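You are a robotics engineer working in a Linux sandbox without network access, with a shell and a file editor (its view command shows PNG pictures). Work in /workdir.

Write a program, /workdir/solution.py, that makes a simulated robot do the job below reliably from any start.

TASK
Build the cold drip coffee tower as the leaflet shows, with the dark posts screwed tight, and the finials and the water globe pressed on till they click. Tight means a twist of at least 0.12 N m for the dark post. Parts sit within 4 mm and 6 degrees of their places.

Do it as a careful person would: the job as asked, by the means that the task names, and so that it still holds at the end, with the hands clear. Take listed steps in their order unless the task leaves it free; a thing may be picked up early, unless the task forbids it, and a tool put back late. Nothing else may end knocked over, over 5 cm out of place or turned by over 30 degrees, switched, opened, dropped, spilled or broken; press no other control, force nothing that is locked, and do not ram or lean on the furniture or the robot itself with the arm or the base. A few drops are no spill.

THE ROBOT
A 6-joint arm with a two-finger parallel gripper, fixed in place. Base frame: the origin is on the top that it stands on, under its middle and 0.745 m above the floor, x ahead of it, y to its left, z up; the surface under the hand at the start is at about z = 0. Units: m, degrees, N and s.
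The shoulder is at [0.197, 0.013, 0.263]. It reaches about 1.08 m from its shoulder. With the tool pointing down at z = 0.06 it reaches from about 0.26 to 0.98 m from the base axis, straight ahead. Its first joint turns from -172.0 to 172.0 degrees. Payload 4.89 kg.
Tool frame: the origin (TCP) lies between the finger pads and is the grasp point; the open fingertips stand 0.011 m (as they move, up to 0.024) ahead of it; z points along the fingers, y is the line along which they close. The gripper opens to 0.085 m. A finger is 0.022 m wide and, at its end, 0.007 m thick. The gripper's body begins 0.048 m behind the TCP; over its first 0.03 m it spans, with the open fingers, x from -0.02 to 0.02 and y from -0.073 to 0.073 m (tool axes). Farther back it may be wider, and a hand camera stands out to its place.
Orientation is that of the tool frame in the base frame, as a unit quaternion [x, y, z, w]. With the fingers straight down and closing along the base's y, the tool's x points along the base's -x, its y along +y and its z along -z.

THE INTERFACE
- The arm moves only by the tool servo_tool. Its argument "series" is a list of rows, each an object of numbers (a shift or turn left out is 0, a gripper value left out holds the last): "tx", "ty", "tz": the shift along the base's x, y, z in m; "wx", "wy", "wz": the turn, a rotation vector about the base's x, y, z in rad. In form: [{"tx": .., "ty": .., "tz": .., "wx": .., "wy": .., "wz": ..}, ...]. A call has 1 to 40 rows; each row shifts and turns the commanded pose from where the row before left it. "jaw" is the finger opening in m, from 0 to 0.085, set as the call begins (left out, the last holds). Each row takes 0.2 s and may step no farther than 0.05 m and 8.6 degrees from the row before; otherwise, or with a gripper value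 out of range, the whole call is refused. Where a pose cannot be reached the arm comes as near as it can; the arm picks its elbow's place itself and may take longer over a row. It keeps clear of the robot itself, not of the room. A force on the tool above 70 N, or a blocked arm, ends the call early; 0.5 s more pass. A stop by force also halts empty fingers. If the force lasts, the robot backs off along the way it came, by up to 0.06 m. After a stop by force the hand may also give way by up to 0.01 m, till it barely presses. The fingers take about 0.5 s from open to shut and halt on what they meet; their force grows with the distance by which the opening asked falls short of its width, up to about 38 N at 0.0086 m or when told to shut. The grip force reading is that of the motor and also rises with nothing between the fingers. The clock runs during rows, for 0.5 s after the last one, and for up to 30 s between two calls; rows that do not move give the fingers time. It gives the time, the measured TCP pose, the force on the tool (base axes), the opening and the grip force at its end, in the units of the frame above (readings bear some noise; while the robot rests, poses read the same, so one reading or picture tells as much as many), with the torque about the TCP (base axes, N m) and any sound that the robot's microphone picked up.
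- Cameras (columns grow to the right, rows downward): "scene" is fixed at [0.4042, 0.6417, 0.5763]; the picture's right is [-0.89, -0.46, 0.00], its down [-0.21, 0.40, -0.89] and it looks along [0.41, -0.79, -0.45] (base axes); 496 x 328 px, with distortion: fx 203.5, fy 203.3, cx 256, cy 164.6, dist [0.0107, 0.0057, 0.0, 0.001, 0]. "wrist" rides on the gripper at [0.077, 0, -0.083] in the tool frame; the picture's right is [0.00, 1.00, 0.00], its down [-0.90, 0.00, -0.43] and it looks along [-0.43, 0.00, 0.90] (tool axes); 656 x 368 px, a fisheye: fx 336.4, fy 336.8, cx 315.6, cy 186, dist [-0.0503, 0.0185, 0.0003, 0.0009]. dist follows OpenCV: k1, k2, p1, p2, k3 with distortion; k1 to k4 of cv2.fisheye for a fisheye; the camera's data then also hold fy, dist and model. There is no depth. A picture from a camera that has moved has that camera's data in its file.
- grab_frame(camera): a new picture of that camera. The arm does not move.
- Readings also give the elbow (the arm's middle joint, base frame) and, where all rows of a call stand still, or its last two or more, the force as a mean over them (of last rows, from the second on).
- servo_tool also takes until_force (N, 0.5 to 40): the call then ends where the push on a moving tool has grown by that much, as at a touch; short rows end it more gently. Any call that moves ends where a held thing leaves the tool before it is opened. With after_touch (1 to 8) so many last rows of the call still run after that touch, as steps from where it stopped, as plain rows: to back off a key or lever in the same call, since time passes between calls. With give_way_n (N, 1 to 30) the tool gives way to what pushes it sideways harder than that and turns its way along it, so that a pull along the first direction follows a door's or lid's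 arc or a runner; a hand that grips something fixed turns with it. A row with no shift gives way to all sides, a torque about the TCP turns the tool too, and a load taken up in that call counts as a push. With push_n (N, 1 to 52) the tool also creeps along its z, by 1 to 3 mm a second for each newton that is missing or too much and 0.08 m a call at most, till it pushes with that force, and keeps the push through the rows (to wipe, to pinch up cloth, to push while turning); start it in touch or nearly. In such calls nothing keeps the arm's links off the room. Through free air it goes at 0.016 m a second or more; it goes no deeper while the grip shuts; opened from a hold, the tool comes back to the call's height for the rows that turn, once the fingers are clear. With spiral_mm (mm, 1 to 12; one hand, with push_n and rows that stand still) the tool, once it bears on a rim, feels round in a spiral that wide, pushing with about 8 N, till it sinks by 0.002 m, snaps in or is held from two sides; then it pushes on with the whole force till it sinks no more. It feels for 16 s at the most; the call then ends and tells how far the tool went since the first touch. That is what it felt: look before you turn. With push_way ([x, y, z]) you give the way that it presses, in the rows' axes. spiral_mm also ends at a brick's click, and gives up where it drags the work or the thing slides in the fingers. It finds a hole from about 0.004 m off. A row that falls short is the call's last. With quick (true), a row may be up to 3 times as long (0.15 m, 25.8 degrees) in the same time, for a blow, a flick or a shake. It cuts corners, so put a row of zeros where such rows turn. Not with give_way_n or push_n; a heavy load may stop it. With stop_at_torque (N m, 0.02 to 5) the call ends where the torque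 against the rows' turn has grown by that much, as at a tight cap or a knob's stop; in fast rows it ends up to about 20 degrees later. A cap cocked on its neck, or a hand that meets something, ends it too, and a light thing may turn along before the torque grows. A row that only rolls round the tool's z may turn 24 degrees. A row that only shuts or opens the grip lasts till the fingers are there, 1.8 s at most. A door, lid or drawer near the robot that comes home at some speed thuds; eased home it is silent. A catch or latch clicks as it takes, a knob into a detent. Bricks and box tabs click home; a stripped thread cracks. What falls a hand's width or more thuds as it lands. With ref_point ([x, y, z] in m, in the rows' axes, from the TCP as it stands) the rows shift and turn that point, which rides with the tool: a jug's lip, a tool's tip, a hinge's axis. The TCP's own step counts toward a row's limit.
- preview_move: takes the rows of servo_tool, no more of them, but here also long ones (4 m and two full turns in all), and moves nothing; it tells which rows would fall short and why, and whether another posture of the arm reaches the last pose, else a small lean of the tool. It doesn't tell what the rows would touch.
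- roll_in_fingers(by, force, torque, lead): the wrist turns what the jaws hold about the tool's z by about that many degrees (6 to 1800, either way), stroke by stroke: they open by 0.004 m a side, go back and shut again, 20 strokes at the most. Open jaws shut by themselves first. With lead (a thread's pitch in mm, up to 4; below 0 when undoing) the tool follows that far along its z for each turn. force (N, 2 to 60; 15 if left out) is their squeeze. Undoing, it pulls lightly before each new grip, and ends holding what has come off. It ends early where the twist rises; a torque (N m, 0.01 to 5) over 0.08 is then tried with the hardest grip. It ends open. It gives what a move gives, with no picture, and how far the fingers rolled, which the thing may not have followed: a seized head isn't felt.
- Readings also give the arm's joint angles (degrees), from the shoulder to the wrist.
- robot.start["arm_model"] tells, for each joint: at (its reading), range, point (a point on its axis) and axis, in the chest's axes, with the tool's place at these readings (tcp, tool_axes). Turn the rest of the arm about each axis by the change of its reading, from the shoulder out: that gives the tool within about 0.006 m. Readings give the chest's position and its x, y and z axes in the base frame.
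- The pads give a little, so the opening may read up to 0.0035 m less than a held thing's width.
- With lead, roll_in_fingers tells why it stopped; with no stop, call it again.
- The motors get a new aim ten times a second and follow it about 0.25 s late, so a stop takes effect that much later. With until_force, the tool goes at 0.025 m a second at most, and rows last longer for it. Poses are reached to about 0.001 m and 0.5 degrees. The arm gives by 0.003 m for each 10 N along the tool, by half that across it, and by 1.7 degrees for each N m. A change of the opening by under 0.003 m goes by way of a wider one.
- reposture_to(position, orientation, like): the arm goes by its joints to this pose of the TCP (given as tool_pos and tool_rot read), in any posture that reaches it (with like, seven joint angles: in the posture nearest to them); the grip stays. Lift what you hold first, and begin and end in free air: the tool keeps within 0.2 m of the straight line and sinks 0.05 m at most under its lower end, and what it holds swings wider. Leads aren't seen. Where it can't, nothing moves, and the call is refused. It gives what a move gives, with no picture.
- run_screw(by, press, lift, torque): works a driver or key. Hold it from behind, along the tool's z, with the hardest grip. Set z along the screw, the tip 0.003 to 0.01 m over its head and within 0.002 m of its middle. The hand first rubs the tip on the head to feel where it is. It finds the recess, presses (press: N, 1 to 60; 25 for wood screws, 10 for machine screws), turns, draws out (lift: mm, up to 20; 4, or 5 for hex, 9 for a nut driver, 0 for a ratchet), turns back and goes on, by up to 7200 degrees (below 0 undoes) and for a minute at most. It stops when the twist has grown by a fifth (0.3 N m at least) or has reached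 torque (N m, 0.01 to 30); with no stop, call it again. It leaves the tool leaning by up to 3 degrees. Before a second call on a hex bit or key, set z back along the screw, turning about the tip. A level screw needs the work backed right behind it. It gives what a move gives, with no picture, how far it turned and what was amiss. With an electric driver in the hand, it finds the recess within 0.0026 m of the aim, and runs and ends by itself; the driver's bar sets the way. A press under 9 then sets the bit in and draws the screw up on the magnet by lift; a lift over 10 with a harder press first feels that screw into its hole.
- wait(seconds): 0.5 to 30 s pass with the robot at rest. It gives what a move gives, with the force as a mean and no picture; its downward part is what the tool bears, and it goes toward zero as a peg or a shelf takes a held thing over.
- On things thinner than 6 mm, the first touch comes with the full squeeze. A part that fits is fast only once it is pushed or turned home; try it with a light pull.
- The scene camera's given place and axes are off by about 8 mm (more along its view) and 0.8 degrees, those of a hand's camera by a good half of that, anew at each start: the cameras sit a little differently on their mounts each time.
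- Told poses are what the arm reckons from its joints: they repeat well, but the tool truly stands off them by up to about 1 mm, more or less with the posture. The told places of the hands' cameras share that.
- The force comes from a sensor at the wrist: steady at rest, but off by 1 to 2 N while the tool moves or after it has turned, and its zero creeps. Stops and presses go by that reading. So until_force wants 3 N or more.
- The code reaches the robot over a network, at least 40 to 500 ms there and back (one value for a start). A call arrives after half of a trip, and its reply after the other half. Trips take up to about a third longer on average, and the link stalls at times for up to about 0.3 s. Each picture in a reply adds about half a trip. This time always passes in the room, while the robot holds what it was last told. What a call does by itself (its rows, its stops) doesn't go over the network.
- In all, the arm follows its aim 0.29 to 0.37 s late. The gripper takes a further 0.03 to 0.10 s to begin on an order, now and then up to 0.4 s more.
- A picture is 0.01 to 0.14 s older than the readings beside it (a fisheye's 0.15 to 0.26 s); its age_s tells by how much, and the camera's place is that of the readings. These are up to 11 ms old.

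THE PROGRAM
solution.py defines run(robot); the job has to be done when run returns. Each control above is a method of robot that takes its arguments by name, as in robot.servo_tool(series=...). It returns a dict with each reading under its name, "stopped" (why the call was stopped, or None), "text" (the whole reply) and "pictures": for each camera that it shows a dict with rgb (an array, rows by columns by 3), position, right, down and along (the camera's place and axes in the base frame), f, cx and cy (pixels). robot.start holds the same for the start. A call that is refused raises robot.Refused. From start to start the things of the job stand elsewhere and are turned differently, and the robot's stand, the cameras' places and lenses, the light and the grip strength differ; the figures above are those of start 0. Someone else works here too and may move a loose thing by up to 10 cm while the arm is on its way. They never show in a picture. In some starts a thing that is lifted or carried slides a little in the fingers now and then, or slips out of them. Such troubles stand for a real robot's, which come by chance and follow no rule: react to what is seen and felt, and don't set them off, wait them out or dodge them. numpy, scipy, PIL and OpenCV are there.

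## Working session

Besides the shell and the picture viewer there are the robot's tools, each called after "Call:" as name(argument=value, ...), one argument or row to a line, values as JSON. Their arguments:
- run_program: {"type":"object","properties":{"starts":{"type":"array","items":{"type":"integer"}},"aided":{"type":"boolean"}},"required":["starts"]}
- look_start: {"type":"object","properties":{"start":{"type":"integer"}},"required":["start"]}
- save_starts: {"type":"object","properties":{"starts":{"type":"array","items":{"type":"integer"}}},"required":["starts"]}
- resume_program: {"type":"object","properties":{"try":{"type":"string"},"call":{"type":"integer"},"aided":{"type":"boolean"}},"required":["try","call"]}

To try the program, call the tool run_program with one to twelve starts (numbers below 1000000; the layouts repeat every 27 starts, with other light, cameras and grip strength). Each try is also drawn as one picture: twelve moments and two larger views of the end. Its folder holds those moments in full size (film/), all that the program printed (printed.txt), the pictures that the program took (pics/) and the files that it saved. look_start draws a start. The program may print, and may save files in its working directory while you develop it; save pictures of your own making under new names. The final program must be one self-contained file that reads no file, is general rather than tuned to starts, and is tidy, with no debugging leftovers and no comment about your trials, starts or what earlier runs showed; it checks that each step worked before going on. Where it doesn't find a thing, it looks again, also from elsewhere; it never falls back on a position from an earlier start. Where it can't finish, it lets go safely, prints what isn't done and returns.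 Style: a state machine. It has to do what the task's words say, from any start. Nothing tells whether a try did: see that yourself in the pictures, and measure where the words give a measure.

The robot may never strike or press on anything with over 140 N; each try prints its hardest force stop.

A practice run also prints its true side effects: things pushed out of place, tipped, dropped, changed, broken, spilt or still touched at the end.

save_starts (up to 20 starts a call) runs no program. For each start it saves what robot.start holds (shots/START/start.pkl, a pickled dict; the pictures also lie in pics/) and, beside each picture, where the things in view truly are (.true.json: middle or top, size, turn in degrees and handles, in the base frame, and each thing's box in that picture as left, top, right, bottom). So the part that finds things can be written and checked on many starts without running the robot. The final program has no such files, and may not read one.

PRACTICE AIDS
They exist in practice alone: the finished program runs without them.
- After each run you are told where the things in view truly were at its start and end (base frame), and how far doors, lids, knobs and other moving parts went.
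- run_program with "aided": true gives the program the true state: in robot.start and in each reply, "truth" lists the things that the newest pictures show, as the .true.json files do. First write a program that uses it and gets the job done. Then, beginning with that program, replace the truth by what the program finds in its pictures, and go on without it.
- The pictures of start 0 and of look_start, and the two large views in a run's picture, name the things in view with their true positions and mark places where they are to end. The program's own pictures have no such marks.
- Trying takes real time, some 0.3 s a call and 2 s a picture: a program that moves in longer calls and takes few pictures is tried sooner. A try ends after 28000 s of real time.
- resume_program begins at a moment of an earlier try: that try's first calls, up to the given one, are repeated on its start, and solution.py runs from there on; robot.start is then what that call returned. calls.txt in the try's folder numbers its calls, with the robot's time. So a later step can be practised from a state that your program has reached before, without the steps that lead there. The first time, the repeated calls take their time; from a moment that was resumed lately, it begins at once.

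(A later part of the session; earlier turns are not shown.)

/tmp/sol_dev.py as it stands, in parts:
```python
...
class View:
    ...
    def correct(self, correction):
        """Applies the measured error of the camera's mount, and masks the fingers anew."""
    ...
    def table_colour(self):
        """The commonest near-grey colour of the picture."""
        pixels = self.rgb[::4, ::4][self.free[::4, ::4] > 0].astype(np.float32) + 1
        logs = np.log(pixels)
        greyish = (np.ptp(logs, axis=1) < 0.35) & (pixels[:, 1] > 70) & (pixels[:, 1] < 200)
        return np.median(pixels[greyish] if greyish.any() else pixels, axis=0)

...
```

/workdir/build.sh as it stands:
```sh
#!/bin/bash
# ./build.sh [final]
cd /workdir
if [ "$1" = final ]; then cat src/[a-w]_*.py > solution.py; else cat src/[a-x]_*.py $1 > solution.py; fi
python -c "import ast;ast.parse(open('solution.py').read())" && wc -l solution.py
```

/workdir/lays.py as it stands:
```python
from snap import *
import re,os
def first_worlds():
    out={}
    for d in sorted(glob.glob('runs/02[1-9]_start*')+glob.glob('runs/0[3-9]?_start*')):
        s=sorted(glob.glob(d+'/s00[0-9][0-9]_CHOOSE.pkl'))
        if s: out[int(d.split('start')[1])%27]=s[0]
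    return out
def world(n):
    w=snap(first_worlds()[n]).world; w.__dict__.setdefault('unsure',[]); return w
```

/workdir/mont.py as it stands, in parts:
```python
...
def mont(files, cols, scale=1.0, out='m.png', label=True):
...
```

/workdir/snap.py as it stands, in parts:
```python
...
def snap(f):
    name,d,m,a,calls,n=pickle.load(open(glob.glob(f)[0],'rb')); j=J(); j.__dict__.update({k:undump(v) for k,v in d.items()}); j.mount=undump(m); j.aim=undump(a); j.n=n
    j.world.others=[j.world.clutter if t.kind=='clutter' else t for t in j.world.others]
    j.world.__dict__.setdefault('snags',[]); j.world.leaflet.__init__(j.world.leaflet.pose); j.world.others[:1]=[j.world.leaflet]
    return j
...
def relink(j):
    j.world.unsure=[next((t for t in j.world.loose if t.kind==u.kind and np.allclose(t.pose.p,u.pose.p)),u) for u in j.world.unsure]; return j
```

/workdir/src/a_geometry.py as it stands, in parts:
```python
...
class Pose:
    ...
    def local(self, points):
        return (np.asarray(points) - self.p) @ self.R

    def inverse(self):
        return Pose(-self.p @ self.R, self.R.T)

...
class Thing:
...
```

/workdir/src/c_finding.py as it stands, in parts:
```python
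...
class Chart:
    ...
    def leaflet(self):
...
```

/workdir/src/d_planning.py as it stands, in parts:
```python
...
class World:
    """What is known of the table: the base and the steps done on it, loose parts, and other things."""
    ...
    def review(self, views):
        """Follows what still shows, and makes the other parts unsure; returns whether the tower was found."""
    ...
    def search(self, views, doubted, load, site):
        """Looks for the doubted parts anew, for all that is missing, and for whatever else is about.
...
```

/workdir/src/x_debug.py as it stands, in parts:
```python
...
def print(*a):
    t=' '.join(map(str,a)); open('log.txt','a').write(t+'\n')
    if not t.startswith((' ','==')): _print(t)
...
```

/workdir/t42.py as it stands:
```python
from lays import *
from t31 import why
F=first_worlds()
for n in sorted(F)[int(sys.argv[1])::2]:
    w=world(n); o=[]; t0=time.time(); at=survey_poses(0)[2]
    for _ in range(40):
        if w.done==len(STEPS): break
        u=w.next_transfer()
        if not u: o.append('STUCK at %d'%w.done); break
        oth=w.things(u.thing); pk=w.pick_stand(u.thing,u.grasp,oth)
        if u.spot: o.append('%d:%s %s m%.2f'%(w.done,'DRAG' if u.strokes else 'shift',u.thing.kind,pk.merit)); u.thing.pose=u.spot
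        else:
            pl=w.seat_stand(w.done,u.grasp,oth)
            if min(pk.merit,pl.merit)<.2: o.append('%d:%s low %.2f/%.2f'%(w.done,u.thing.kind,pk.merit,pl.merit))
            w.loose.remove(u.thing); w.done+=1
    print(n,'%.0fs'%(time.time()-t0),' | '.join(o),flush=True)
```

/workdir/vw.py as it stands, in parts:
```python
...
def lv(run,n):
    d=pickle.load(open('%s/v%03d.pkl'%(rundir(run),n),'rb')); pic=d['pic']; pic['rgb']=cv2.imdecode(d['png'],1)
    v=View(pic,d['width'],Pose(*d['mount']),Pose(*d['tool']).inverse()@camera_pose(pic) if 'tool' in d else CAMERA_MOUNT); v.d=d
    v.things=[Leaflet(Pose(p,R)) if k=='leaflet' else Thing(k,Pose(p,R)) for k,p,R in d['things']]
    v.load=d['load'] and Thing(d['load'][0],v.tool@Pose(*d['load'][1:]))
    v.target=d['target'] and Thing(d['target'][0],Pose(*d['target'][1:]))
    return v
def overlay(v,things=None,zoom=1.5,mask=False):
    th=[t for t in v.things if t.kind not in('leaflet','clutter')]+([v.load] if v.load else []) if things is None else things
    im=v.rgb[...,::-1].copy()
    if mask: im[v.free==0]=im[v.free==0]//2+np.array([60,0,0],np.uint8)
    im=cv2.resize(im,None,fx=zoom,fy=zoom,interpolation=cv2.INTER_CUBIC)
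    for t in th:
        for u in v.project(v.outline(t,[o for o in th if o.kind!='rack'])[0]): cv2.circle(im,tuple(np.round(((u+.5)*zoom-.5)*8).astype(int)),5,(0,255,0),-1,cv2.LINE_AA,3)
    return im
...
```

```bash
cd /workdir && cat > t46.py <<'E'
# first chart again, from a run's saved views
from snap import *
from vw import lv,rundir
for d in sys.argv[1:]:
    j=relink(snap(sorted(glob.glob(d+'/s*INSPECT.pkl'))[0])); old=j.world
    V=[lv(d,n) for n in range(1,6)]
    for v in V: v.correct(lv(d,11).told.inverse()@lv(d,11).camera)
    w=World(); w.leaflet=old.leaflet; w.others=[w.leaflet]; w.base=old.base
    w.review(V); w.search(V,[],None,None)
    rack=[t for t in w.others if t.kind=='rack'][0]
    posts=[t for t in w.loose if 'post' in t.kind]
    err=max(min(np.linalg.norm(t.pose.p-o.pose.p) for o in old.loose if o.kind==t.kind) for t in w.loose)
    print(d,len(w.loose),'rack %.2f'%rack.score,(rack.pose.local(np.mean([p.pose.p for p in posts],0))*1000).round(1),'max change %.1f'%(err*1000),'min score %.2f'%min(t.score for t in w.loose),flush=True)
E
(python t46.py runs/029_start10[0-5] > o1.txt 2>&1 &  python t46.py runs/029_start10[6-9] runs/029_start11[01] > o2.txt 2>&1; wait); cat o1.txt o2.txt; (python t42.py 0 > o1.txt 2>&1 & python t42.py 1 > o2.txt 2>&1; wait); cat o1.txt o2.txt | cut -c1-170
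```

```text
runs/029_start100 18 rack 1.04 [-0.  0. 20.] max change 0.0 min score 0.86
runs/029_start101 18 rack 0.97 [ 0.1 -0.  20. ] max change 0.0 min score 0.96
runs/029_start102 18 rack 1.00 [ 0.1 -0.1 20. ] max change 0.0 min score 1.03
runs/029_start103 18 rack 1.15 [ 0.1 -0.1 20. ] max change 0.0 min score 0.91
runs/029_start104 18 rack 0.95 [ 0.1 -0.1 20. ] max change 0.6 min score 0.90
runs/029_start105 18 rack 1.03 [-0.   0.1 20. ] max change 0.0 min score 1.00
runs/029_start106 18 rack 1.15 [ 0.  0. 20.] max change 0.0 min score 0.88
runs/029_start107 18 rack 0.88 [ 0.2 -0.1 20. ] max change 0.1 min score 1.05
runs/029_start108 18 rack 0.91 [ 0.  -0.1 20. ] max change 0.0 min score 0.98
runs/029_start109 18 rack 0.95 [-0.  0. 20.] max change 0.0 min score 1.02
runs/029_start110 18 rack 1.00 [ 0. -0. 20.] max change 0.0 min score 1.02
runs/029_start111 18 rack 1.08 [ 0.  0. 20.] max change 0.0 min score 0.92
0 7s 5:shift valve plate m1.00
2 7s 0:shift valve plate m1.00 | 2:shift dark post m0.72
4 8s 5:shift valve plate m0.70
6 5s 0:shift valve plate m1.00
8 6s 0:shift valve plate m0.22
10 6s 0:shift valve plate m0.99 | 15:valve low 0.03/0.82
13 4s 0:shift valve plate m0.62
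15 7s 5:shift valve plate m0.85
17 8s 0:shift valve plate m0.74 | 0:shift finial m0.84
19 6s 0:shift valve plate m0.57 | 0:shift valve m1.01
21 5s 0:shift valve plate m1.00
23 5s 0:shift valve plate m0.72
25 5s 0:shift valve plate m0.65
1 5s 0:shift valve plate m0.99
3 10s 2:shift dark post m0.62 | 4:shift valve plate m0.90
5 8s 0:shift valve plate m0.69 | 2:shift dark post m0.70 | 15:valve low -0.04/0.80
7 6s 
9 5s 0:shift valve plate m0.65
12 6s 0:shift valve plate m0.99
14 8s 0:shift valve plate m0.90 | 2:shift dark post m0.73
16 6s 0:shift valve plate m0.92
18 6s 0:shift valve plate m0.34
20 6s 0:shift valve plate m0.89 | 0:shift globe m-0.02 | 0:shift ring plate m0.73
22 5s 0:shift valve plate m0.84
24 8s 0:shift valve plate m0.80 | 2:shift dark post m0.62
26 7s 0:shift valve plate m0.93 | 2:shift dark post m0.68
```

```bash
cd /workdir && cp -r src keep/src_v7 && ./build.sh
```

```text
2166 solution.py
```

Call:
run_program(
  starts=[112,113,114,115,116,117,118,119,120,121,122,123],
  aided=false,
)

```text
start 112: the program ran to its end; ended at 96 s after 49 calls; force stops 0; side effects: none; picture: runs/030_start112/film.png
truly, at the start (base frame, m): tower base middle [0.64, -0.196, 0.018], turned 120.0 degrees; pale post middle [0.801, -0.418, 0.082], turned 132.0 degrees; pale post middle [0.761, -0.374, 0.082], turned 132.0 degrees; pale post middle [0.721, -0.329, 0.082], turned 132.0 degrees; coffee carafe middle [0.479, -0.116, 0.041], turned 134.0 degrees; wide ring plate middle [0.917, -0.236, 0.005], turned -42.0 degrees; grounds glass middle [0.322, 0.101, 0.035], turned -104.0 degrees; ceramic filter middle [0.444, 0.175, 0.025], turned 22.0 degrees; drip dish middle [0.556, -0.044, 0.009], turned -79.0 degrees; valve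 plate middle [0.999, -0.387, 0.005], turned -144.0 degrees; drip valve middle [0.745, -0.031, 0.026], turned -161.0 degrees; globe lid middle [0.494, 0.077, 0.016], turned -104.0 degrees; dark post middle [0.846, -0.378, 0.079], turned 132.0 degrees; brass finial middle [0.605, 0.07, 0.013], turned 167.0 degrees; dark post middle [0.806, -0.333, 0.079], turned 132.0 degrees; brass finial middle [0.62, 0.028, 0.013], turned 177.0 degrees
truly, at the end (base frame, m): tower base middle [0.64, -0.196, 0.018], turned 120.0 degrees; pale post middle [0.801, -0.418, 0.082], turned 132.0 degrees; pale post middle [0.761, -0.374, 0.082], turned 132.0 degrees; pale post middle [0.721, -0.329, 0.082], turned 132.0 degrees; coffee carafe middle [0.479, -0.116, 0.041], turned 134.0 degrees; wide ring plate middle [0.917, -0.236, 0.005], turned -42.0 degrees; grounds glass middle [0.322, 0.101, 0.035], turned -104.0 degrees; ceramic filter middle [0.444, 0.175, 0.025], turned 22.0 degrees; drip dish middle [0.556, -0.044, 0.009], turned -79.0 degrees; valve plate middle [0.999, -0.387, 0.005], turned -144.0 degrees; drip valve middle [0.745, -0.031, 0.026], turned -161.0 degrees; globe lid middle [0.494, 0.077, 0.016], turned -104.0 degrees; dark post middle [0.846, -0.378, 0.079], turned 132.0 degrees; brass finial middle [0.605, 0.07, 0.013], turned 167.0 degrees; dark post middle [0.806, -0.333, 0.079], turned 132.0 degrees; brass finial middle [0.62, 0.028, 0.013], turned 177.0 degrees
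Not found: carafe, glass, filter, pale post, valve plate, globe
SURVEY: there is no clear way
SURVEY: there is no clear way
SURVEY: there is no clear way
SURVEY: there is no clear way
SURVEY: there is no clear way
SURVEY: there is no clear way
SURVEY: there is no clear way
SURVEY: there is no clear way
SURVEY: there is no clear way
SURVEY: there is no clear way
SURVEY: there is no clear way
SURVEY: there is no clear way
SURVEY: there is no clear way
SURVEY: there is no clear way
SURVEY: there is no clear way
SURVEY: there is no clear way
SURVEY: there is no clear way
SURVEY: there is no clear way
SURVEY: there is no clear way
SURVEY: there is no clear way
SURVEY: there is no clear way
SURVEY: there is no clear way
SURVEY: there is no clear way
SURVEY: there is no clear way
SURVEY: there is no clear way
SURVEY: there is no clear way
SURVEY: there is no clear way
SURVEY: there is no clear way
SURVEY: there is no clear way
SURVEY: there is no clear way
SURVEY: there is no clear way
Not done: dark post, dark post, dark post, carafe, ring plate, glass, filter, dish, pale post, pale post, pale post, valve plate, finial, finial, finial, valve, globe, lid
real time 123 cpu 31 calls 49 MB 325

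start 113: the program ran to its end; ended at 2165 s after 1142 calls; force stops 0; side effects: none; picture: runs/030_start113/film.png
truly, at the start (base frame, m): tower base middle [0.653, -0.187, 0.018], turned 131.0 degrees; pale post middle [0.835, -0.484, 0.082], turned 127.0 degrees; pale post middle [0.799, -0.436, 0.082], turned 127.0 degrees; pale post middle [0.763, -0.389, 0.082], turned 127.0 degrees; coffee carafe middle [0.516, -0.06, 0.041], turned 116.0 degrees; wide ring plate middle [0.864, -0.233, 0.005], turned -44.0 degrees; grounds glass middle [0.503, 0.105, 0.035], turned 131.0 degrees; ceramic filter middle [0.727, -0.056, 0.025], turned -59.0 degrees; drip dish middle [0.594, 0.144, 0.009], turned 53.0 degrees; valve plate middle [0.972, -0.361, 0.005], turned 132.0 degrees; globe lid middle [0.597, 0.023, 0.016], turned -4.0 degrees; dark post middle [0.883, -0.448, 0.079], turned 127.0 degrees; brass finial middle [0.318, 0.117, 0.013], turned -57.0 degrees; dark post middle [0.847, -0.4, 0.079], turned 127.0 degrees; brass finial middle [0.488, 0.17, 0.013], turned 140.0 degrees; dark post middle [0.81, -0.352, 0.079], turned 127.0 degrees
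truly, at the end (base frame, m): tower base middle [0.652, -0.186, 0.018], turned 130.0 degrees; pale post middle [0.712, -0.207, 0.188], turned 146.0 degrees; pale post middle [0.603, -0.226, 0.188], turned -153.0 degrees; pale post middle [0.64, -0.122, 0.188], turned 88.0 degrees; coffee carafe middle [0.651, -0.184, 0.065], turned 117.0 degrees; wide ring plate middle [0.649, -0.169, 0.121], turned 10.0 degrees; grounds glass middle [0.652, -0.184, 0.153], turned 113.0 degrees; ceramic filter middle [0.651, -0.183, 0.155], turned -69.0 degrees; drip dish middle [0.651, -0.184, 0.19], turned 23.0 degrees; valve plate middle [0.649, -0.169, 0.235], turned 10.0 degrees; drip valve middle [0.785, -0.159, 0.011], turned -77.0 degrees; globe lid middle [0.597, 0.023, 0.016], turned -4.0 degrees; dark post middle [0.712, -0.207, 0.083], turned 9.0 degrees; brass finial middle [0.712, -0.207, 0.253], turned 133.0 degrees; dark post middle [0.603, -0.227, 0.083], turned 104.0 degrees; brass finial middle [0.64, -0.122, 0.253], turned 121.0 degrees
CARRY: the valve is not in the fingers
CHECK: the valve is not seen as it was
CHECK: the valve is not seen as it was
CHECK: the valve is not seen as it was
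CHECK: the valve is not seen as it was
CHECK: the valve is not seen as it was
CHECK: the valve is not seen as it was
CHECK: the valve is not seen as it was
CHECK: the valve is not seen as it was
CHECK: the valve is not seen as it was
CHECK: the valve is not seen as it was
CHECK: the valve is not seen as it was
CHECK: the valve is not seen as it was
CHECK: the valve is not seen as it was
Not done: valve, globe, lid
real time 2111 cpu 197 calls 1142 MB 457

start 114: the program ran to its end; ended at 1072 s after 507 calls; force stops 0; side effects: none; picture: runs/030_start114/film.png
truly, at the start (base frame, m): tower base middle [0.596, -0.201, 0.018], turned 48.0 degrees; pale post middle [0.75, -0.445, 0.082], turned 135.0 degrees; pale post middle [0.707, -0.403, 0.082], turned 135.0 degrees; pale post middle [0.665, -0.36, 0.082], turned 135.0 degrees; coffee carafe middle [0.409, -0.066, 0.041], turned 115.0 degrees; wide ring plate middle [0.853, -0.175, 0.005], turned 29.0 degrees; grounds glass middle [0.653, -0.035, 0.035], turned -47.0 degrees; ceramic filter middle [0.625, 0.068, 0.025], turned 73.0 degrees; drip dish middle [0.502, 0.038, 0.009], turned 165.0 degrees; valve plate middle [0.952, -0.338, 0.005], turned 59.0 degrees; drip valve middle [0.799, -0.314, 0.026], turned -132.0 degrees; globe lid middle [0.41, 0.212, 0.016], turned 149.0 degrees; dark post middle [0.792, -0.403, 0.079], turned 135.0 degrees; brass finial middle [0.472, 0.111, 0.013], turned 150.0 degrees; dark post middle [0.75, -0.36, 0.079], turned 135.0 degrees; brass finial middle [0.444, 0.139, 0.013], turned -145.0 degrees
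truly, at the end (base frame, m): tower base middle [0.595, -0.2, 0.018], turned 48.0 degrees; pale post middle [0.581, -0.263, 0.188], turned 71.0 degrees; pale post middle [0.547, -0.157, 0.188], turned 131.0 degrees; pale post middle [0.656, -0.181, 0.188], turned -167.0 degrees; coffee carafe middle [0.596, -0.2, 0.065], turned 102.0 degrees; wide ring plate middle [0.583, -0.189, 0.121], turned 48.0 degrees; grounds glass middle [0.596, -0.2, 0.153], turned -60.0 degrees; ceramic filter middle [0.596, -0.199, 0.155], turned 51.0 degrees; drip dish middle [0.596, -0.2, 0.19], turned 142.0 degrees; valve plate middle [0.583, -0.189, 0.235], turned 48.0 degrees; drip valve middle [0.595, -0.199, 0.236], turned 156.0 degrees; globe lid middle [0.594, -0.199, 0.338], turned 107.0 degrees; brass finial middle [0.581, -0.263, 0.253], turned 116.0 degrees; dark post middle [0.547, -0.157, 0.083], turned 103.0 degrees; brass finial middle [0.547, -0.157, 0.253], turned -140.0 degrees; dark post middle [0.656, -0.181, 0.083], turned 103.0 degrees
The tower is built.
real time 1172 cpu 35 calls 507 MB 390

start 115: the program ran to its end; ended at 1232 s after 589 calls; force stops 0; side effects: none; picture: runs/030_start115/film.png
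truly, at the start (base frame, m): tower base middle [0.535, -0.101, 0.018], turned 130.0 degrees; pale post middle [0.691, -0.329, 0.082], turned 140.0 degrees; pale post middle [0.645, -0.29, 0.082], turned 140.0 degrees; pale post middle [0.599, -0.251, 0.082], turned 140.0 degrees; coffee carafe middle [0.389, 0.039, 0.041], turned -42.0 degrees; wide ring plate middle [0.773, -0.175, 0.005], turned 131.0 degrees; grounds glass middle [0.446, 0.323, 0.035], turned 8.0 degrees; ceramic filter middle [0.537, 0.233, 0.025], turned 173.0 degrees; drip dish middle [0.5, 0.116, 0.009], turned -131.0 degrees; valve plate middle [0.873, -0.364, 0.005], turned -29.0 degrees; drip valve middle [0.577, 0.134, 0.026], turned -138.0 degrees; globe lid middle [0.382, 0.254, 0.016], turned -103.0 degrees; dark post middle [0.729, -0.283, 0.079], turned 140.0 degrees; brass finial middle [0.462, 0.166, 0.013], turned 46.0 degrees; dark post middle [0.684, -0.244, 0.079], turned 140.0 degrees; brass finial middle [0.681, 0.114, 0.013], turned -179.0 degrees
truly, at the end (base frame, m): tower base middle [0.534, -0.101, 0.018], turned 130.0 degrees; pale post middle [0.594, -0.123, 0.188], turned 160.0 degrees; pale post middle [0.485, -0.142, 0.188], turned -144.0 degrees; pale post middle [0.523, -0.038, 0.188], turned 90.0 degrees; coffee carafe middle [0.533, -0.101, 0.065], turned -45.0 degrees; wide ring plate middle [0.521, -0.111, 0.121], turned 130.0 degrees; grounds glass middle [0.534, -0.1, 0.153], turned -42.0 degrees; ceramic filter middle [0.534, -0.101, 0.155], turned 134.0 degrees; drip dish middle [0.533, -0.101, 0.19], turned -139.0 degrees; valve plate middle [0.531, -0.085, 0.235], turned 10.0 degrees; drip valve middle [0.534, -0.101, 0.236], turned 143.0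 degrees; globe lid middle [0.533, -0.1, 0.338], turned -149.0 degrees; dark post middle [0.594, -0.123, 0.083], turned 79.0 degrees; brass finial middle [0.523, -0.038, 0.253], turned 26.0 degrees; dark post middle [0.485, -0.142, 0.083], turned 42.0 degrees; brass finial middle [0.485, -0.142, 0.253], turned 125.0 degrees
GRASP: the fingers did not close on the ring plate as they should
CARRY: the finial is not in the fingers
CARRY: the lid is not in the fingers
The tower is built.
real time 1398 cpu 56 calls 589 MB 401

start 116: the program ran to its end; ended at 1201 s after 518 calls; force stops 0; side effects: none; picture: runs/030_start116/film.png
truly, at the start (base frame, m): tower base middle [0.665, -0.163, 0.018], turned -135.0 degrees; pale post middle [0.825, -0.433, 0.082], turned 145.0 degrees; pale post middle [0.776, -0.399, 0.082], turned 145.0 degrees; pale post middle [0.727, -0.364, 0.082], turned 145.0 degrees; coffee carafe middle [0.301, -0.156, 0.041], turned -38.0 degrees; wide ring plate middle [0.874, -0.215, 0.005], turned -53.0 degrees; grounds glass middle [0.455, 0.166, 0.035], turned -160.0 degrees; ceramic filter middle [0.723, -0.038, 0.025], turned -41.0 degrees; drip dish middle [0.573, 0.101, 0.009], turned 161.0 degrees; valve plate middle [1.031, -0.328, 0.005], turned 122.0 degrees; drip valve middle [0.623, -0.309, 0.026], turned 28.0 degrees; globe lid middle [0.525, -0.074, 0.016], turned 149.0 degrees; dark post middle [0.86, -0.384, 0.079], turned 145.0 degrees; brass finial middle [0.777, 0.003, 0.013], turned 160.0 degrees; dark post middle [0.811, -0.35, 0.079], turned 145.0 degrees; brass finial middle [0.443, -0.123, 0.013], turned -20.0 degrees
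truly, at the end (base frame, m): tower base middle [0.665, -0.163, 0.018], turned -135.0 degrees; pale post middle [0.602, -0.18, 0.188], turned -160.0 degrees; pale post middle [0.681, -0.102, 0.188], turned 80.0 degrees; coffee carafe middle [0.664, -0.163, 0.065], turned -33.0 degrees; wide ring plate middle [0.668, -0.147, 0.121], turned -15.0 degrees; grounds glass middle [0.664, -0.162, 0.153], turned 175.0 degrees; ceramic filter middle [0.664, -0.162, 0.155], turned 34.0 degrees; drip dish middle [0.664, -0.162, 0.19], turned 138.0 degrees; valve plate middle [0.648, -0.167, 0.235], turned 105.0 degrees; drip valve middle [0.663, -0.163, 0.236], turned -6.0 degrees; globe lid middle [0.662, -0.162, 0.338], turned 154.0 degrees; brass finial middle [0.709, -0.209, 0.253], turned 155.0 degrees; dark post middle [0.603, -0.18, 0.083], turned 100.0 degrees; brass finial middle [0.681, -0.102, 0.253], turned -4.0 degrees; dark post middle [0.681, -0.102, 0.083], turned 117.0 degrees; brass finial middle [0.602, -0.18, 0.253], turned -7.0 degrees
The tower is built.
real time 1260 cpu 36 calls 518 MB 361

start 117: the program ran to its end; ended at 1236 s after 496 calls; force stops 0; side effects: none; picture: runs/030_start117/film.png
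truly, at the start (base frame, m): tower base middle [0.69, -0.171, 0.018], turned 133.0 degrees; pale post middle [0.772, -0.474, 0.082], turned 134.0 degrees; pale post middle [0.73, -0.431, 0.082], turned 134.0 degrees; pale post middle [0.688, -0.388, 0.082], turned 134.0 degrees; coffee carafe middle [0.518, -0.081, 0.041], turned 84.0 degrees; wide ring plate middle [0.882, -0.233, 0.005], turned -40.0 degrees; grounds glass middle [0.448, 0.258, 0.035], turned -176.0 degrees; ceramic filter middle [0.605, 0.037, 0.025], turned -117.0 degrees; drip dish middle [0.572, 0.126, 0.009], turned 62.0 degrees; valve plate middle [1.001, -0.362, 0.005], turned -141.0 degrees; drip valve middle [0.98, -0.187, 0.026], turned -6.0 degrees; globe lid middle [0.479, 0.077, 0.016], turned -57.0 degrees; dark post middle [0.814, -0.432, 0.079], turned 134.0 degrees; brass finial middle [0.641, -0.03, 0.013], turned 179.0 degrees; dark post middle [0.772, -0.389, 0.079], turned 134.0 degrees; brass finial middle [0.465, 0.005, 0.013], turned -172.0 degrees
truly, at the end (base frame, m): tower base middle [0.688, -0.172, 0.018], turned 133.0 degrees; pale post middle [0.749, -0.191, 0.188], turned 157.0 degrees; pale post middle [0.641, -0.215, 0.188], turned -143.0 degrees; pale post middle [0.674, -0.109, 0.188], turned 96.0 degrees; coffee carafe middle [0.688, -0.172, 0.065], turned 97.0 degrees; wide ring plate middle [0.684, -0.157, 0.121], turned 13.0 degrees; grounds glass middle [0.687, -0.173, 0.153], turned -172.0 degrees; ceramic filter middle [0.687, -0.173, 0.155], turned -134.0 degrees; drip dish middle [0.687, -0.173, 0.19], turned 36.0 degrees; valve plate middle [0.684, -0.156, 0.235], turned 13.0 degrees; drip valve middle [0.687, -0.172, 0.236], turned -124.0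 degrees; globe lid middle [0.686, -0.173, 0.338], turned -74.0 degrees; dark post middle [0.75, -0.19, 0.083], turned -112.0 degrees; brass finial middle [0.641, -0.215, 0.253], turned 163.0 degrees; dark post middle [0.642, -0.215, 0.083], turned 104.0 degrees; brass finial middle [0.674, -0.109, 0.253], turned 180.0 degrees
The tower is built.
real time 1326 cpu 37 calls 496 MB 388

start 118: the program ran to its end; ended at 1113 s after 529 calls; force stops 0; side effects: none; picture: runs/030_start118/film.png
truly, at the start (base frame, m): tower base middle [0.609, -0.119, 0.018], turned 136.0 degrees; pale post middle [0.772, -0.467, 0.082], turned 129.0 degrees; pale post middle [0.735, -0.42, 0.082], turned 129.0 degrees; pale post middle [0.697, -0.373, 0.082], turned 129.0 degrees; coffee carafe middle [0.45, -0.036, 0.041], turned 45.0 degrees; wide ring plate middle [0.834, -0.151, 0.005], turned -48.0 degrees; grounds glass middle [0.464, 0.177, 0.035], turned -17.0 degrees; ceramic filter middle [0.615, 0.083, 0.025], turned 68.0 degrees; drip dish middle [0.532, 0.12, 0.009], turned 146.0 degrees; valve plate middle [1.005, -0.3, 0.005], turned -64.0 degrees; drip valve middle [0.705, -0.034, 0.026], turned 138.0 degrees; globe lid middle [0.356, 0.134, 0.016], turned 166.0 degrees; dark post middle [0.819, -0.43, 0.079], turned 129.0 degrees; brass finial middle [0.482, 0.307, 0.013], turned 134.0 degrees; dark post middle [0.781, -0.383, 0.079], turned 129.0 degrees; brass finial middle [0.35, 0.231, 0.013], turned -70.0 degrees
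truly, at the end (base frame, m): tower base middle [0.609, -0.119, 0.018], turned 136.0 degrees; pale post middle [0.671, -0.134, 0.188], turned 154.0 degrees; pale post middle [0.565, -0.166, 0.188], turned -145.0 degrees; pale post middle [0.591, -0.058, 0.188], turned 95.0 degrees; coffee carafe middle [0.608, -0.12, 0.065], turned 61.0 degrees; wide ring plate middle [0.604, -0.104, 0.121], turned 17.0 degrees; grounds glass middle [0.608, -0.12, 0.153], turned -51.0 degrees; drip dish middle [0.608, -0.12, 0.19], turned 123.0 degrees; valve plate middle [0.598, -0.132, 0.235], turned 137.0 degrees; drip valve middle [0.609, -0.121, 0.236], turned -175.0 degrees; globe lid middle [0.608, -0.121, 0.338], turned 152.0 degrees; dark post middle [0.671, -0.134, 0.083], turned 84.0 degrees; brass finial middle [0.591, -0.058, 0.253], turned 86.0 degrees; dark post middle [0.565, -0.166, 0.083], turned 97.0 degrees; brass finial middle [0.565, -0.166, 0.253], turned 126.0 degrees; dark post middle [0.591, -0.058, 0.083], turned 106.0 degrees
APPROACH: the lid is not seen as it was
The tower is built.
real time 1259 cpu 42 calls 529 MB 417

start 119: the program ran to its end; ended at 1096 s after 497 calls; force stops 0; side effects: none; picture: runs/030_start119/film.png
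truly, at the start (base frame, m): tower base middle [0.675, -0.177, 0.018], turned 134.0 degrees; pale post middle [0.795, -0.468, 0.082], turned 120.0 degrees; pale post middle [0.765, -0.416, 0.082], turned 120.0 degrees; pale post middle [0.735, -0.364, 0.082], turned 120.0 degrees; coffee carafe middle [0.369, -0.035, 0.041], turned 69.0 degrees; wide ring plate middle [0.869, -0.248, 0.005], turned -47.0 degrees; grounds glass middle [0.711, -0.012, 0.035], turned -48.0 degrees; ceramic filter middle [0.532, -0.227, 0.025], turned 65.0 degrees; drip dish middle [0.617, 0.042, 0.009], turned -44.0 degrees; valve plate middle [1.033, -0.342, 0.005], turned 12.0 degrees; drip valve middle [0.502, -0.107, 0.026], turned -116.0 degrees; globe lid middle [0.552, 0.143, 0.016], turned 70.0 degrees; dark post middle [0.847, -0.438, 0.079], turned 120.0 degrees; brass finial middle [0.606, -0.035, 0.013], turned -42.0 degrees; dark post middle [0.817, -0.386, 0.079], turned 120.0 degrees; brass finial middle [0.466, 0.138, 0.013], turned -63.0 degrees
truly, at the end (base frame, m): tower base middle [0.672, -0.176, 0.018], turned 132.0 degrees; pale post middle [0.733, -0.196, 0.188], turned 142.0 degrees; pale post middle [0.624, -0.219, 0.188], turned -158.0 degrees; pale post middle [0.658, -0.114, 0.188], turned 83.0 degrees; coffee carafe middle [0.671, -0.176, 0.065], turned 21.0 degrees; wide ring plate middle [0.687, -0.181, 0.121], turned -108.0 degrees; grounds glass middle [0.672, -0.176, 0.153], turned -63.0 degrees; ceramic filter middle [0.671, -0.176, 0.155], turned 29.0 degrees; drip dish middle [0.671, -0.176, 0.19], turned -110.0 degrees; valve plate middle [0.668, -0.16, 0.235], turned 12.0 degrees; drip valve middle [0.671, -0.175, 0.236], turned -101.0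 degrees; globe lid middle [0.67, -0.175, 0.338], turned 42.0 degrees; dark post middle [0.733, -0.196, 0.083], turned 84.0 degrees; brass finial middle [0.733, -0.196, 0.253], turned -9.0 degrees; dark post middle [0.625, -0.219, 0.083], turned 99.0 degrees; brass finial middle [0.624, -0.219, 0.253], turned -54.0 degrees
The tower is built.
real time 1241 cpu 34 calls 497 MB 360

start 120: the program ran to its end; ended at 1044 s after 517 calls; force stops 0; side effects: none; picture: runs/030_start120/film.png
truly, at the start (base frame, m): tower base middle [0.573, -0.202, 0.018], turned 136.0 degrees; pale post middle [0.675, -0.519, 0.082], turned 132.0 degrees; pale post middle [0.635, -0.474, 0.082], turned 132.0 degrees; pale post middle [0.595, -0.429, 0.082], turned 132.0 degrees; coffee carafe middle [0.399, -0.129, 0.041], turned -145.0 degrees; wide ring plate middle [0.755, -0.332, 0.005], turned -46.0 degrees; grounds glass middle [0.492, -0.042, 0.035], turned 53.0 degrees; ceramic filter middle [0.575, 0.013, 0.025], turned -112.0 degrees; drip dish middle [0.634, -0.053, 0.009], turned -144.0 degrees; valve plate middle [0.872, -0.421, 0.005], turned 45.0 degrees; drip valve middle [0.919, -0.308, 0.026], turned -169.0 degrees; globe lid middle [0.487, 0.063, 0.016], turned 56.0 degrees; dark post middle [0.72, -0.479, 0.079], turned 132.0 degrees; brass finial middle [0.452, 0.175, 0.013], turned 43.0 degrees; dark post middle [0.68, -0.434, 0.079], turned 132.0 degrees; brass finial middle [0.308, -0.097, 0.013], turned 99.0 degrees
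truly, at the end (base frame, m): tower base middle [0.572, -0.202, 0.018], turned 135.0 degrees; pale post middle [0.633, -0.219, 0.188], turned 165.0 degrees; pale post middle [0.526, -0.247, 0.188], turned 136.0 degrees; pale post middle [0.555, -0.14, 0.188], turned 105.0 degrees; coffee carafe middle [0.571, -0.202, 0.065], turned 177.0 degrees; wide ring plate middle [0.568, -0.186, 0.121], turned 15.0 degrees; grounds glass middle [0.571, -0.202, 0.153], turned 38.0 degrees; ceramic filter middle [0.572, -0.203, 0.155], turned -137.0 degrees; drip dish middle [0.571, -0.203, 0.19], turned -110.0 degrees; valve plate middle [0.567, -0.187, 0.235], turned 15.0 degrees; drip valve middle [0.57, -0.203, 0.236], turned 146.0 degrees; globe lid middle [0.57, -0.203, 0.338], turned 29.0 degrees; dark post middle [0.634, -0.218, 0.083], turned -117.0 degrees; brass finial middle [0.555, -0.14, 0.253], turned -4.0 degrees; dark post middle [0.527, -0.247, 0.083], turned 88.0 degrees; brass finial middle [0.526, -0.247, 0.253], turned 95.0 degrees
The tower is built.
real time 1168 cpu 36 calls 517 MB 388

start 121: the program ran to its end; ended at 1191 s after 505 calls; force stops 0; side effects: none; picture: runs/030_start121/film.png
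truly, at the start (base frame, m): tower base middle [0.676, -0.18, 0.018], turned 130.0 degrees; pale post middle [0.808, -0.426, 0.082], turned 130.0 degrees; pale post middle [0.769, -0.38, 0.082], turned 130.0 degrees; pale post middle [0.731, -0.334, 0.082], turned 130.0 degrees; coffee carafe middle [0.617, -0.021, 0.041], turned -41.0 degrees; wide ring plate middle [0.895, -0.234, 0.005], turned -54.0 degrees; grounds glass middle [0.373, -0.082, 0.035], turned 68.0 degrees; ceramic filter middle [0.47, 0.2, 0.025], turned 43.0 degrees; drip dish middle [0.709, 0.014, 0.009], turned 45.0 degrees; valve plate middle [1.019, -0.356, 0.005], turned 26.0 degrees; drip valve middle [0.651, 0.106, 0.026], turned 135.0 degrees; globe lid middle [0.396, 0.032, 0.016], turned -57.0 degrees; dark post middle [0.854, -0.388, 0.079], turned 130.0 degrees; brass finial middle [0.382, 0.123, 0.013], turned 135.0 degrees; dark post middle [0.815, -0.342, 0.079], turned 130.0 degrees; brass finial middle [0.437, 0.079, 0.013], turned 114.0 degrees
truly, at the end (base frame, m): tower base middle [0.675, -0.179, 0.018], turned 129.0 degrees; pale post middle [0.735, -0.202, 0.188], turned 149.0 degrees; pale post middle [0.624, -0.219, 0.188], turned -152.0 degrees; pale post middle [0.665, -0.116, 0.188], turned 89.0 degrees; coffee carafe middle [0.674, -0.179, 0.065], turned -42.0 degrees; wide ring plate middle [0.689, -0.185, 0.121], turned -111.0 degrees; grounds glass middle [0.674, -0.179, 0.153], turned 77.0 degrees; ceramic filter middle [0.674, -0.18, 0.155], turned -2.0 degrees; drip dish middle [0.674, -0.18, 0.19], turned 25.0 degrees; valve plate middle [0.689, -0.185, 0.235], turned -111.0 degrees; drip valve middle [0.673, -0.178, 0.236], turned 102.0 degrees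; globe lid middle [0.673, -0.179, 0.338], turned -73.0 degrees; dark post middle [0.734, -0.203, 0.083], turned 81.0 degrees; brass finial middle [0.624, -0.219, 0.253], turned 83.0 degrees; dark post middle [0.625, -0.219, 0.083], turned 99.0 degrees; brass finial middle [0.735, -0.202, 0.253], turned 35.0 degrees
The tower is built.
real time 1276 cpu 35 calls 505 MB 360

start 122: the program ran to its end; ended at 1185 s after 518 calls; force stops 0; side effects: none; picture: runs/030_start122/film.png
truly, at the start (base frame, m): tower base middle [0.635, -0.18, 0.018], turned 116.0 degrees; pale post middle [0.803, -0.503, 0.082], turned 130.0 degrees; pale post middle [0.765, -0.457, 0.082], turned 130.0 degrees; pale post middle [0.726, -0.411, 0.082], turned 130.0 degrees; coffee carafe middle [0.49, -0.041, 0.041], turned 39.0 degrees; wide ring plate middle [0.893, -0.2, 0.005], turned 56.0 degrees; grounds glass middle [0.396, -0.076, 0.035], turned 60.0 degrees; ceramic filter middle [0.617, 0.113, 0.025], turned 99.0 degrees; drip dish middle [0.559, 0.026, 0.009], turned 72.0 degrees; valve plate middle [1.022, -0.338, 0.005], turned -152.0 degrees; drip valve middle [0.814, -0.298, 0.026], turned 0.0 degrees; globe lid middle [0.453, 0.089, 0.016], turned 32.0 degrees; dark post middle [0.849, -0.464, 0.079], turned 130.0 degrees; dark post middle [0.811, -0.418, 0.079], turned 130.0 degrees; brass finial middle [0.319, 0.113, 0.013], turned -8.0 degrees; dark post middle [0.772, -0.372, 0.079], turned 130.0 degrees
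truly, at the end (base frame, m): tower base middle [0.634, -0.181, 0.018], turned 114.0 degrees; pale post middle [0.575, -0.206, 0.188], turned -167.0 degrees; pale post middle [0.641, -0.117, 0.188], turned 74.0 degrees; coffee carafe middle [0.634, -0.18, 0.065], turned 23.0 degrees; wide ring plate middle [0.636, -0.165, 0.121], turned -6.0 degrees; grounds glass middle [0.635, -0.182, 0.153], turned 75.0 degrees; ceramic filter middle [0.635, -0.182, 0.155], turned 73.0 degrees; drip dish middle [0.634, -0.182, 0.19], turned 55.0 degrees; valve plate middle [0.647, -0.191, 0.235], turned -126.0 degrees; drip valve middle [0.633, -0.181, 0.236], turned -36.0 degrees; globe lid middle [0.634, -0.182, 0.338], turned 16.0 degrees; brass finial middle [0.685, -0.218, 0.253], turned -15.0 degrees; dark post middle [0.575, -0.207, 0.083], turned 101.0 degrees; brass finial middle [0.575, -0.206, 0.253], turned 175.0 degrees; dark post middle [0.641, -0.117, 0.083], turned 107.0 degrees; brass finial middle [0.641, -0.117, 0.253], turned -140.0 degrees
The tower is built.
real time 1257 cpu 39 calls 518 MB 388

start 123: the program ran to its end; ended at 1177 s after 513 calls; force stops 0; side effects: none; picture: runs/030_start123/film.png
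truly, at the start (base frame, m): tower base middle [0.675, -0.173, 0.018], turned 135.0 degrees; pale post middle [0.785, -0.481, 0.082], turned 135.0 degrees; pale post middle [0.742, -0.438, 0.082], turned 135.0 degrees; pale post middle [0.7, -0.396, 0.082], turned 135.0 degrees; coffee carafe middle [0.478, -0.134, 0.041], turned 138.0 degrees; wide ring plate middle [0.865, -0.233, 0.005], turned 141.0 degrees; grounds glass middle [0.569, 0.042, 0.035], turned 121.0 degrees; ceramic filter middle [0.754, -0.013, 0.025], turned -160.0 degrees; drip dish middle [0.545, -0.065, 0.009], turned -86.0 degrees; valve plate middle [0.964, -0.358, 0.005], turned -128.0 degrees; drip valve middle [0.677, 0.104, 0.026], turned 102.0 degrees; globe lid middle [0.446, 0.065, 0.016], turned -16.0 degrees; dark post middle [0.827, -0.438, 0.079], turned 135.0 degrees; brass finial middle [0.451, 0.181, 0.013], turned 127.0 degrees; dark post middle [0.785, -0.396, 0.079], turned 135.0 degrees; brass finial middle [0.505, 0.23, 0.013], turned -89.0 degrees
truly, at the end (base frame, m): tower base middle [0.674, -0.174, 0.018], turned 135.0 degrees; pale post middle [0.736, -0.191, 0.188], turned 159.0 degrees; pale post middle [0.629, -0.22, 0.188], turned -150.0 degrees; pale post middle [0.657, -0.112, 0.188], turned 100.0 degrees; coffee carafe middle [0.673, -0.175, 0.065], turned 165.0 degrees; wide ring plate middle [0.689, -0.179, 0.121], turned -105.0 degrees; grounds glass middle [0.673, -0.175, 0.153], turned 106.0 degrees; ceramic filter middle [0.673, -0.176, 0.155], turned -175.0 degrees; drip dish middle [0.673, -0.176, 0.19], turned -97.0 degrees; valve plate middle [0.662, -0.186, 0.235], turned 135.0 degrees; drip valve middle [0.673, -0.175, 0.236], turned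 88.0 degrees; globe lid middle [0.673, -0.176, 0.338], turned -31.0 degrees; dark post middle [0.736, -0.19, 0.083], turned -110.0 degrees; brass finial middle [0.657, -0.112, 0.253], turned 83.0 degrees; dark post middle [0.629, -0.219, 0.083], turned 100.0 degrees; brass finial middle [0.629, -0.22, 0.253], turned -144.0 degrees
The tower is built.
real time 1322 cpu 37 calls 513 MB 405
```

```bash
cd /workdir; cut -c1-420 runs/030_start112/log.txt | head -24; ls runs/030_start112/*.pkl | xargs -n1 basename | tr '\n' ' '; python vw.py 030_start112 1 2 3 4 5 6 7 8 9 10 z=0.8 c=3
```

```text
   SURVEY call 0 t 0
    fit v1 base x2 dof3 score 0.77 n3078 d[-0.1 0.0 0.0] r[0.0 0.0 -0.2] 
   found 12 of 18 [('pale post', 0.91), ('rack', 0.81)] [] mount [2.7 -1.2 -5.7] [-0.0 0.6 0.6]
   INSPECT call 16 t 21.9
Not found: carafe, glass, filter, pale post, valve plate, globe
   RECOVER call 16 t 21.9
   SURVEY call 17 t 34.4
SURVEY: there is no clear way
   RECOVER call 17 t 34.4
   SURVEY call 18 t 36.3
SURVEY: there is no clear way
   RECOVER call 18 t 36.3
   SURVEY call 19 t 38.2
SURVEY: there is no clear way
   RECOVER call 19 t 38.2
   SURVEY call 20 t 40.1
SURVEY: there is no clear way
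   RECOVER call 20 t 40.1
   SURVEY call 21 t 42.0
SURVEY: there is no clear way
   RECOVER call 21 t 42.0
   SURVEY call 22 t 43.9
SURVEY: there is no clear way
   RECOVER call 22 t 43.9
s0000_SURVEY.pkl s0016_INSPECT.pkl s0016_RECOVER.pkl s0017_RECOVER.pkl s0017_SURVEY.pkl s0018_RECOVER.pkl s0018_SURVEY.pkl s0019_RECOVER.pkl s0019_SURVEY.pkl s0020_RECOVER.pkl s0020_SURVEY.pkl s0021_RECOVER.pkl s0021_SURVEY.pkl s0022_RECOVER.pkl s0022_SURVEY.pkl s0023_RECOVER.pkl s0023_SURVEY.pkl s0024_RECOVER.pkl s0024_SURVEY.pkl s0025_RECOVER.pkl s0025_SURVEY.pkl s0026_RECOVER.pkl s0026_SURVEY.pkl s0027_RECOVER.pkl s0027_SURVEY.pkl s0028_RECOVER.pkl s0028_SURVEY.pkl s0029_RECOVER.pkl s0029_SURVEY.pkl s0030_RECOVER.pkl s0030_SURVEY.pkl s0031_RECOVER.pkl s0031_SURVEY.pkl s0032_RECOVER.pkl s0032_SURVEY.pkl s0033_RECOVER.pkl s0033_SURVEY.pkl s0034_RECOVER.pkl s0034_SURVEY.pkl s0035_RECOVER.pkl s0035_SURVEY.pkl s0036_RECOVER.pkl s0036_SURVEY.pkl s0037_RECOVER.pkl s0037_SURVEY.pkl s0038_RECOVER.pkl s0038_SURVEY.pkl s0039_RECOVER.pkl s0039_SURVEY.pkl s0040_RECOVER.pkl s0040_SURVEY.pkl s0041_RECOVER.pkl s0041_SURVEY.pkl s0042_RECOVER.pkl s0042_SURVEY.pkl s0043_RECOVER.pkl s0043_SURVEY.pkl s0044_RECOVER.pkl s0044_SURVEY.pkl s0045_RECOVER.pkl s0045_SURVEY.pkl s0046_RECOVER.pkl s0046_SURVEY.pkl s0047_RECOVER.pkl s0047_SURVEY.pkl v001.pkl v002.pkl v003.pkl v004.pkl v005.pkl Traceback (most recent call last):
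  File "/workdir/vw.py", line 24, in <module>
    v=lv(sys.argv[1],int(a)); im=overlay(v,[] if 'raw' in sys.argv else None,z,'mask' in sys.argv)
  File "/workdir/vw.py", line 5, in lv
    d=pickle.load(open('%s/v%03d.pkl'%(rundir(run),n),'rb')); pic=d['pic']; pic['rgb']=cv2.imdecode(d['png'],1)
                  ~~~~^^^^^^^^^^^^^^^^^^^^^^^^^^^^^^^^^^^^^
FileNotFoundError: [Errno 2] No such file or directory: 'runs/030_start112/v006.pkl'
```

```bash
cd /workdir && cat > t47.py <<'E'
from snap import *
from vw import lv,overlay
j=relink(snap('runs/030_start112/s0016_INSPECT.pkl')); w=j.world
print('leaflet',w.leaflet.pose.p.round(3),w.leaflet.pose.yaw)
V=[lv('030_start112',n) for n in range(1,6)]
for v in V: print(v.table_colour())
b=Thing('board',w.leaflet.pose)
mont([overlay(v,[b],0.9) for v in V],3,1,'pics/m1.png')
import glob
for d in sorted(glob.glob('runs/030*')):
    w=relink(snap(sorted(glob.glob(d+'/s*INSPECT.pkl'))[0])).world; print(d[-3:],w.leaflet.pose.p.round(3),round(w.leaflet.pose.yaw,1),end=' | ')
E
python t47.py
```

```text
leaflet [0.483 0.362 0.   ] 44.980694138917926
[179. 161. 147.]
[179. 162. 149.]
[186. 167. 153.]
[171. 153. 146.]
[170. 152. 145.]
112 [0.483 0.362 0.   ] 45.0 | 113 [ 0.536 -0.285  0.   ] 40.5 | 114 [ 0.51  -0.267  0.   ] 45.0 | 115 [ 0.454 -0.198  0.   ] 46.4 | 116 [ 0.551 -0.31   0.   ] 46.1 | 117 [ 0.545 -0.304 -0.   ] 45.1 | 118 [ 0.509 -0.269 -0.   ] 45.2 | 119 [ 0.545 -0.302  0.   ] 45.1 | 120 [ 0.439 -0.339  0.   ] 45.0 | 121 [ 0.564 -0.291  0.   ] 46.0 | 122 [ 0.588 -0.349  0.   ] 44.9 | 123 [ 0.544 -0.304  0.   ] 44.9 | 
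```

View /workdir/pics/m1.png

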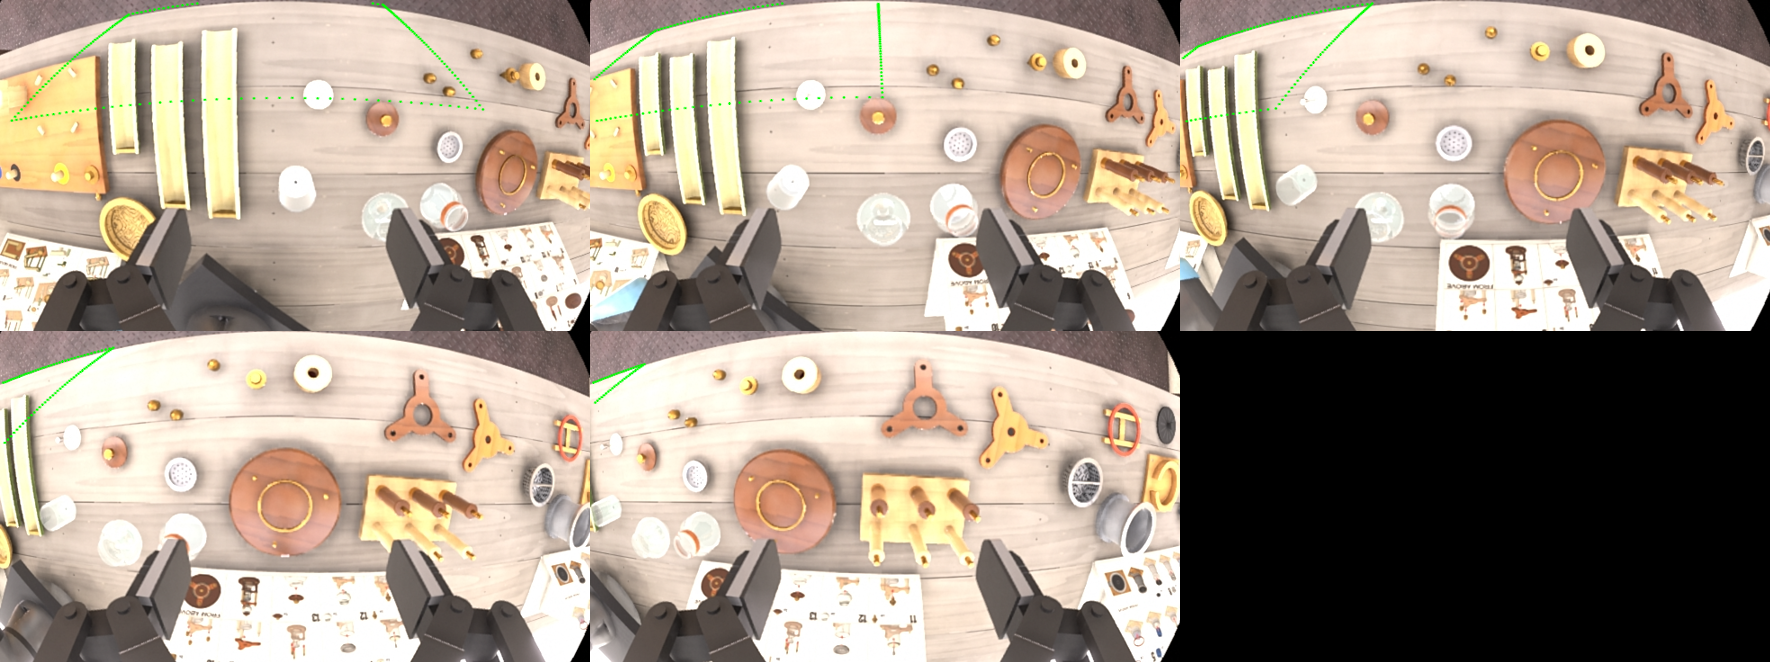

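Call:
save_starts(
  starts=[112,6000,6001,6002,6003,6004,6005,6006,6007,6008,6009,6010,6011,6012,6013,6014,6015,6016,6017,6018],
)

```text
shots/112: start.pkl, pics/000_scene.true.json, pics/000_wrist.true.json
shots/6000: start.pkl, pics/000_scene.true.json, pics/000_wrist.true.json
shots/6001: start.pkl, pics/000_scene.true.json, pics/000_wrist.true.json
shots/6002: start.pkl, pics/000_scene.true.json, pics/000_wrist.true.json
shots/6003: start.pkl, pics/000_scene.true.json, pics/000_wrist.true.json
shots/6004: start.pkl, pics/000_scene.true.json, pics/000_wrist.true.json
shots/6005: start.pkl, pics/000_scene.true.json, pics/000_wrist.true.json
shots/6006: start.pkl, pics/000_scene.true.json, pics/000_wrist.true.json
shots/6007: start.pkl, pics/000_scene.true.json, pics/000_wrist.true.json
shots/6008: start.pkl, pics/000_scene.true.json, pics/000_wrist.true.json
shots/6009: start.pkl, pics/000_scene.true.json, pics/000_wrist.true.json
shots/6010: start.pkl, pics/000_scene.true.json, pics/000_wrist.true.json
shots/6011: start.pkl, pics/000_scene.true.json, pics/000_wrist.true.json
start 6012: the simulator could not run this start; take another
shots/6013: start.pkl, pics/000_scene.true.json, pics/000_wrist.true.json
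shots/6014: start.pkl, pics/000_scene.true.json, pics/000_wrist.true.json
shots/6015: start.pkl, pics/000_scene.true.json, pics/000_wrist.true.json
shots/6016: start.pkl, pics/000_scene.true.json, pics/000_wrist.true.json
shots/6017: start.pkl, pics/000_scene.true.json, pics/000_wrist.true.json
shots/6018: start.pkl, pics/000_scene.true.json, pics/000_wrist.true.json
```

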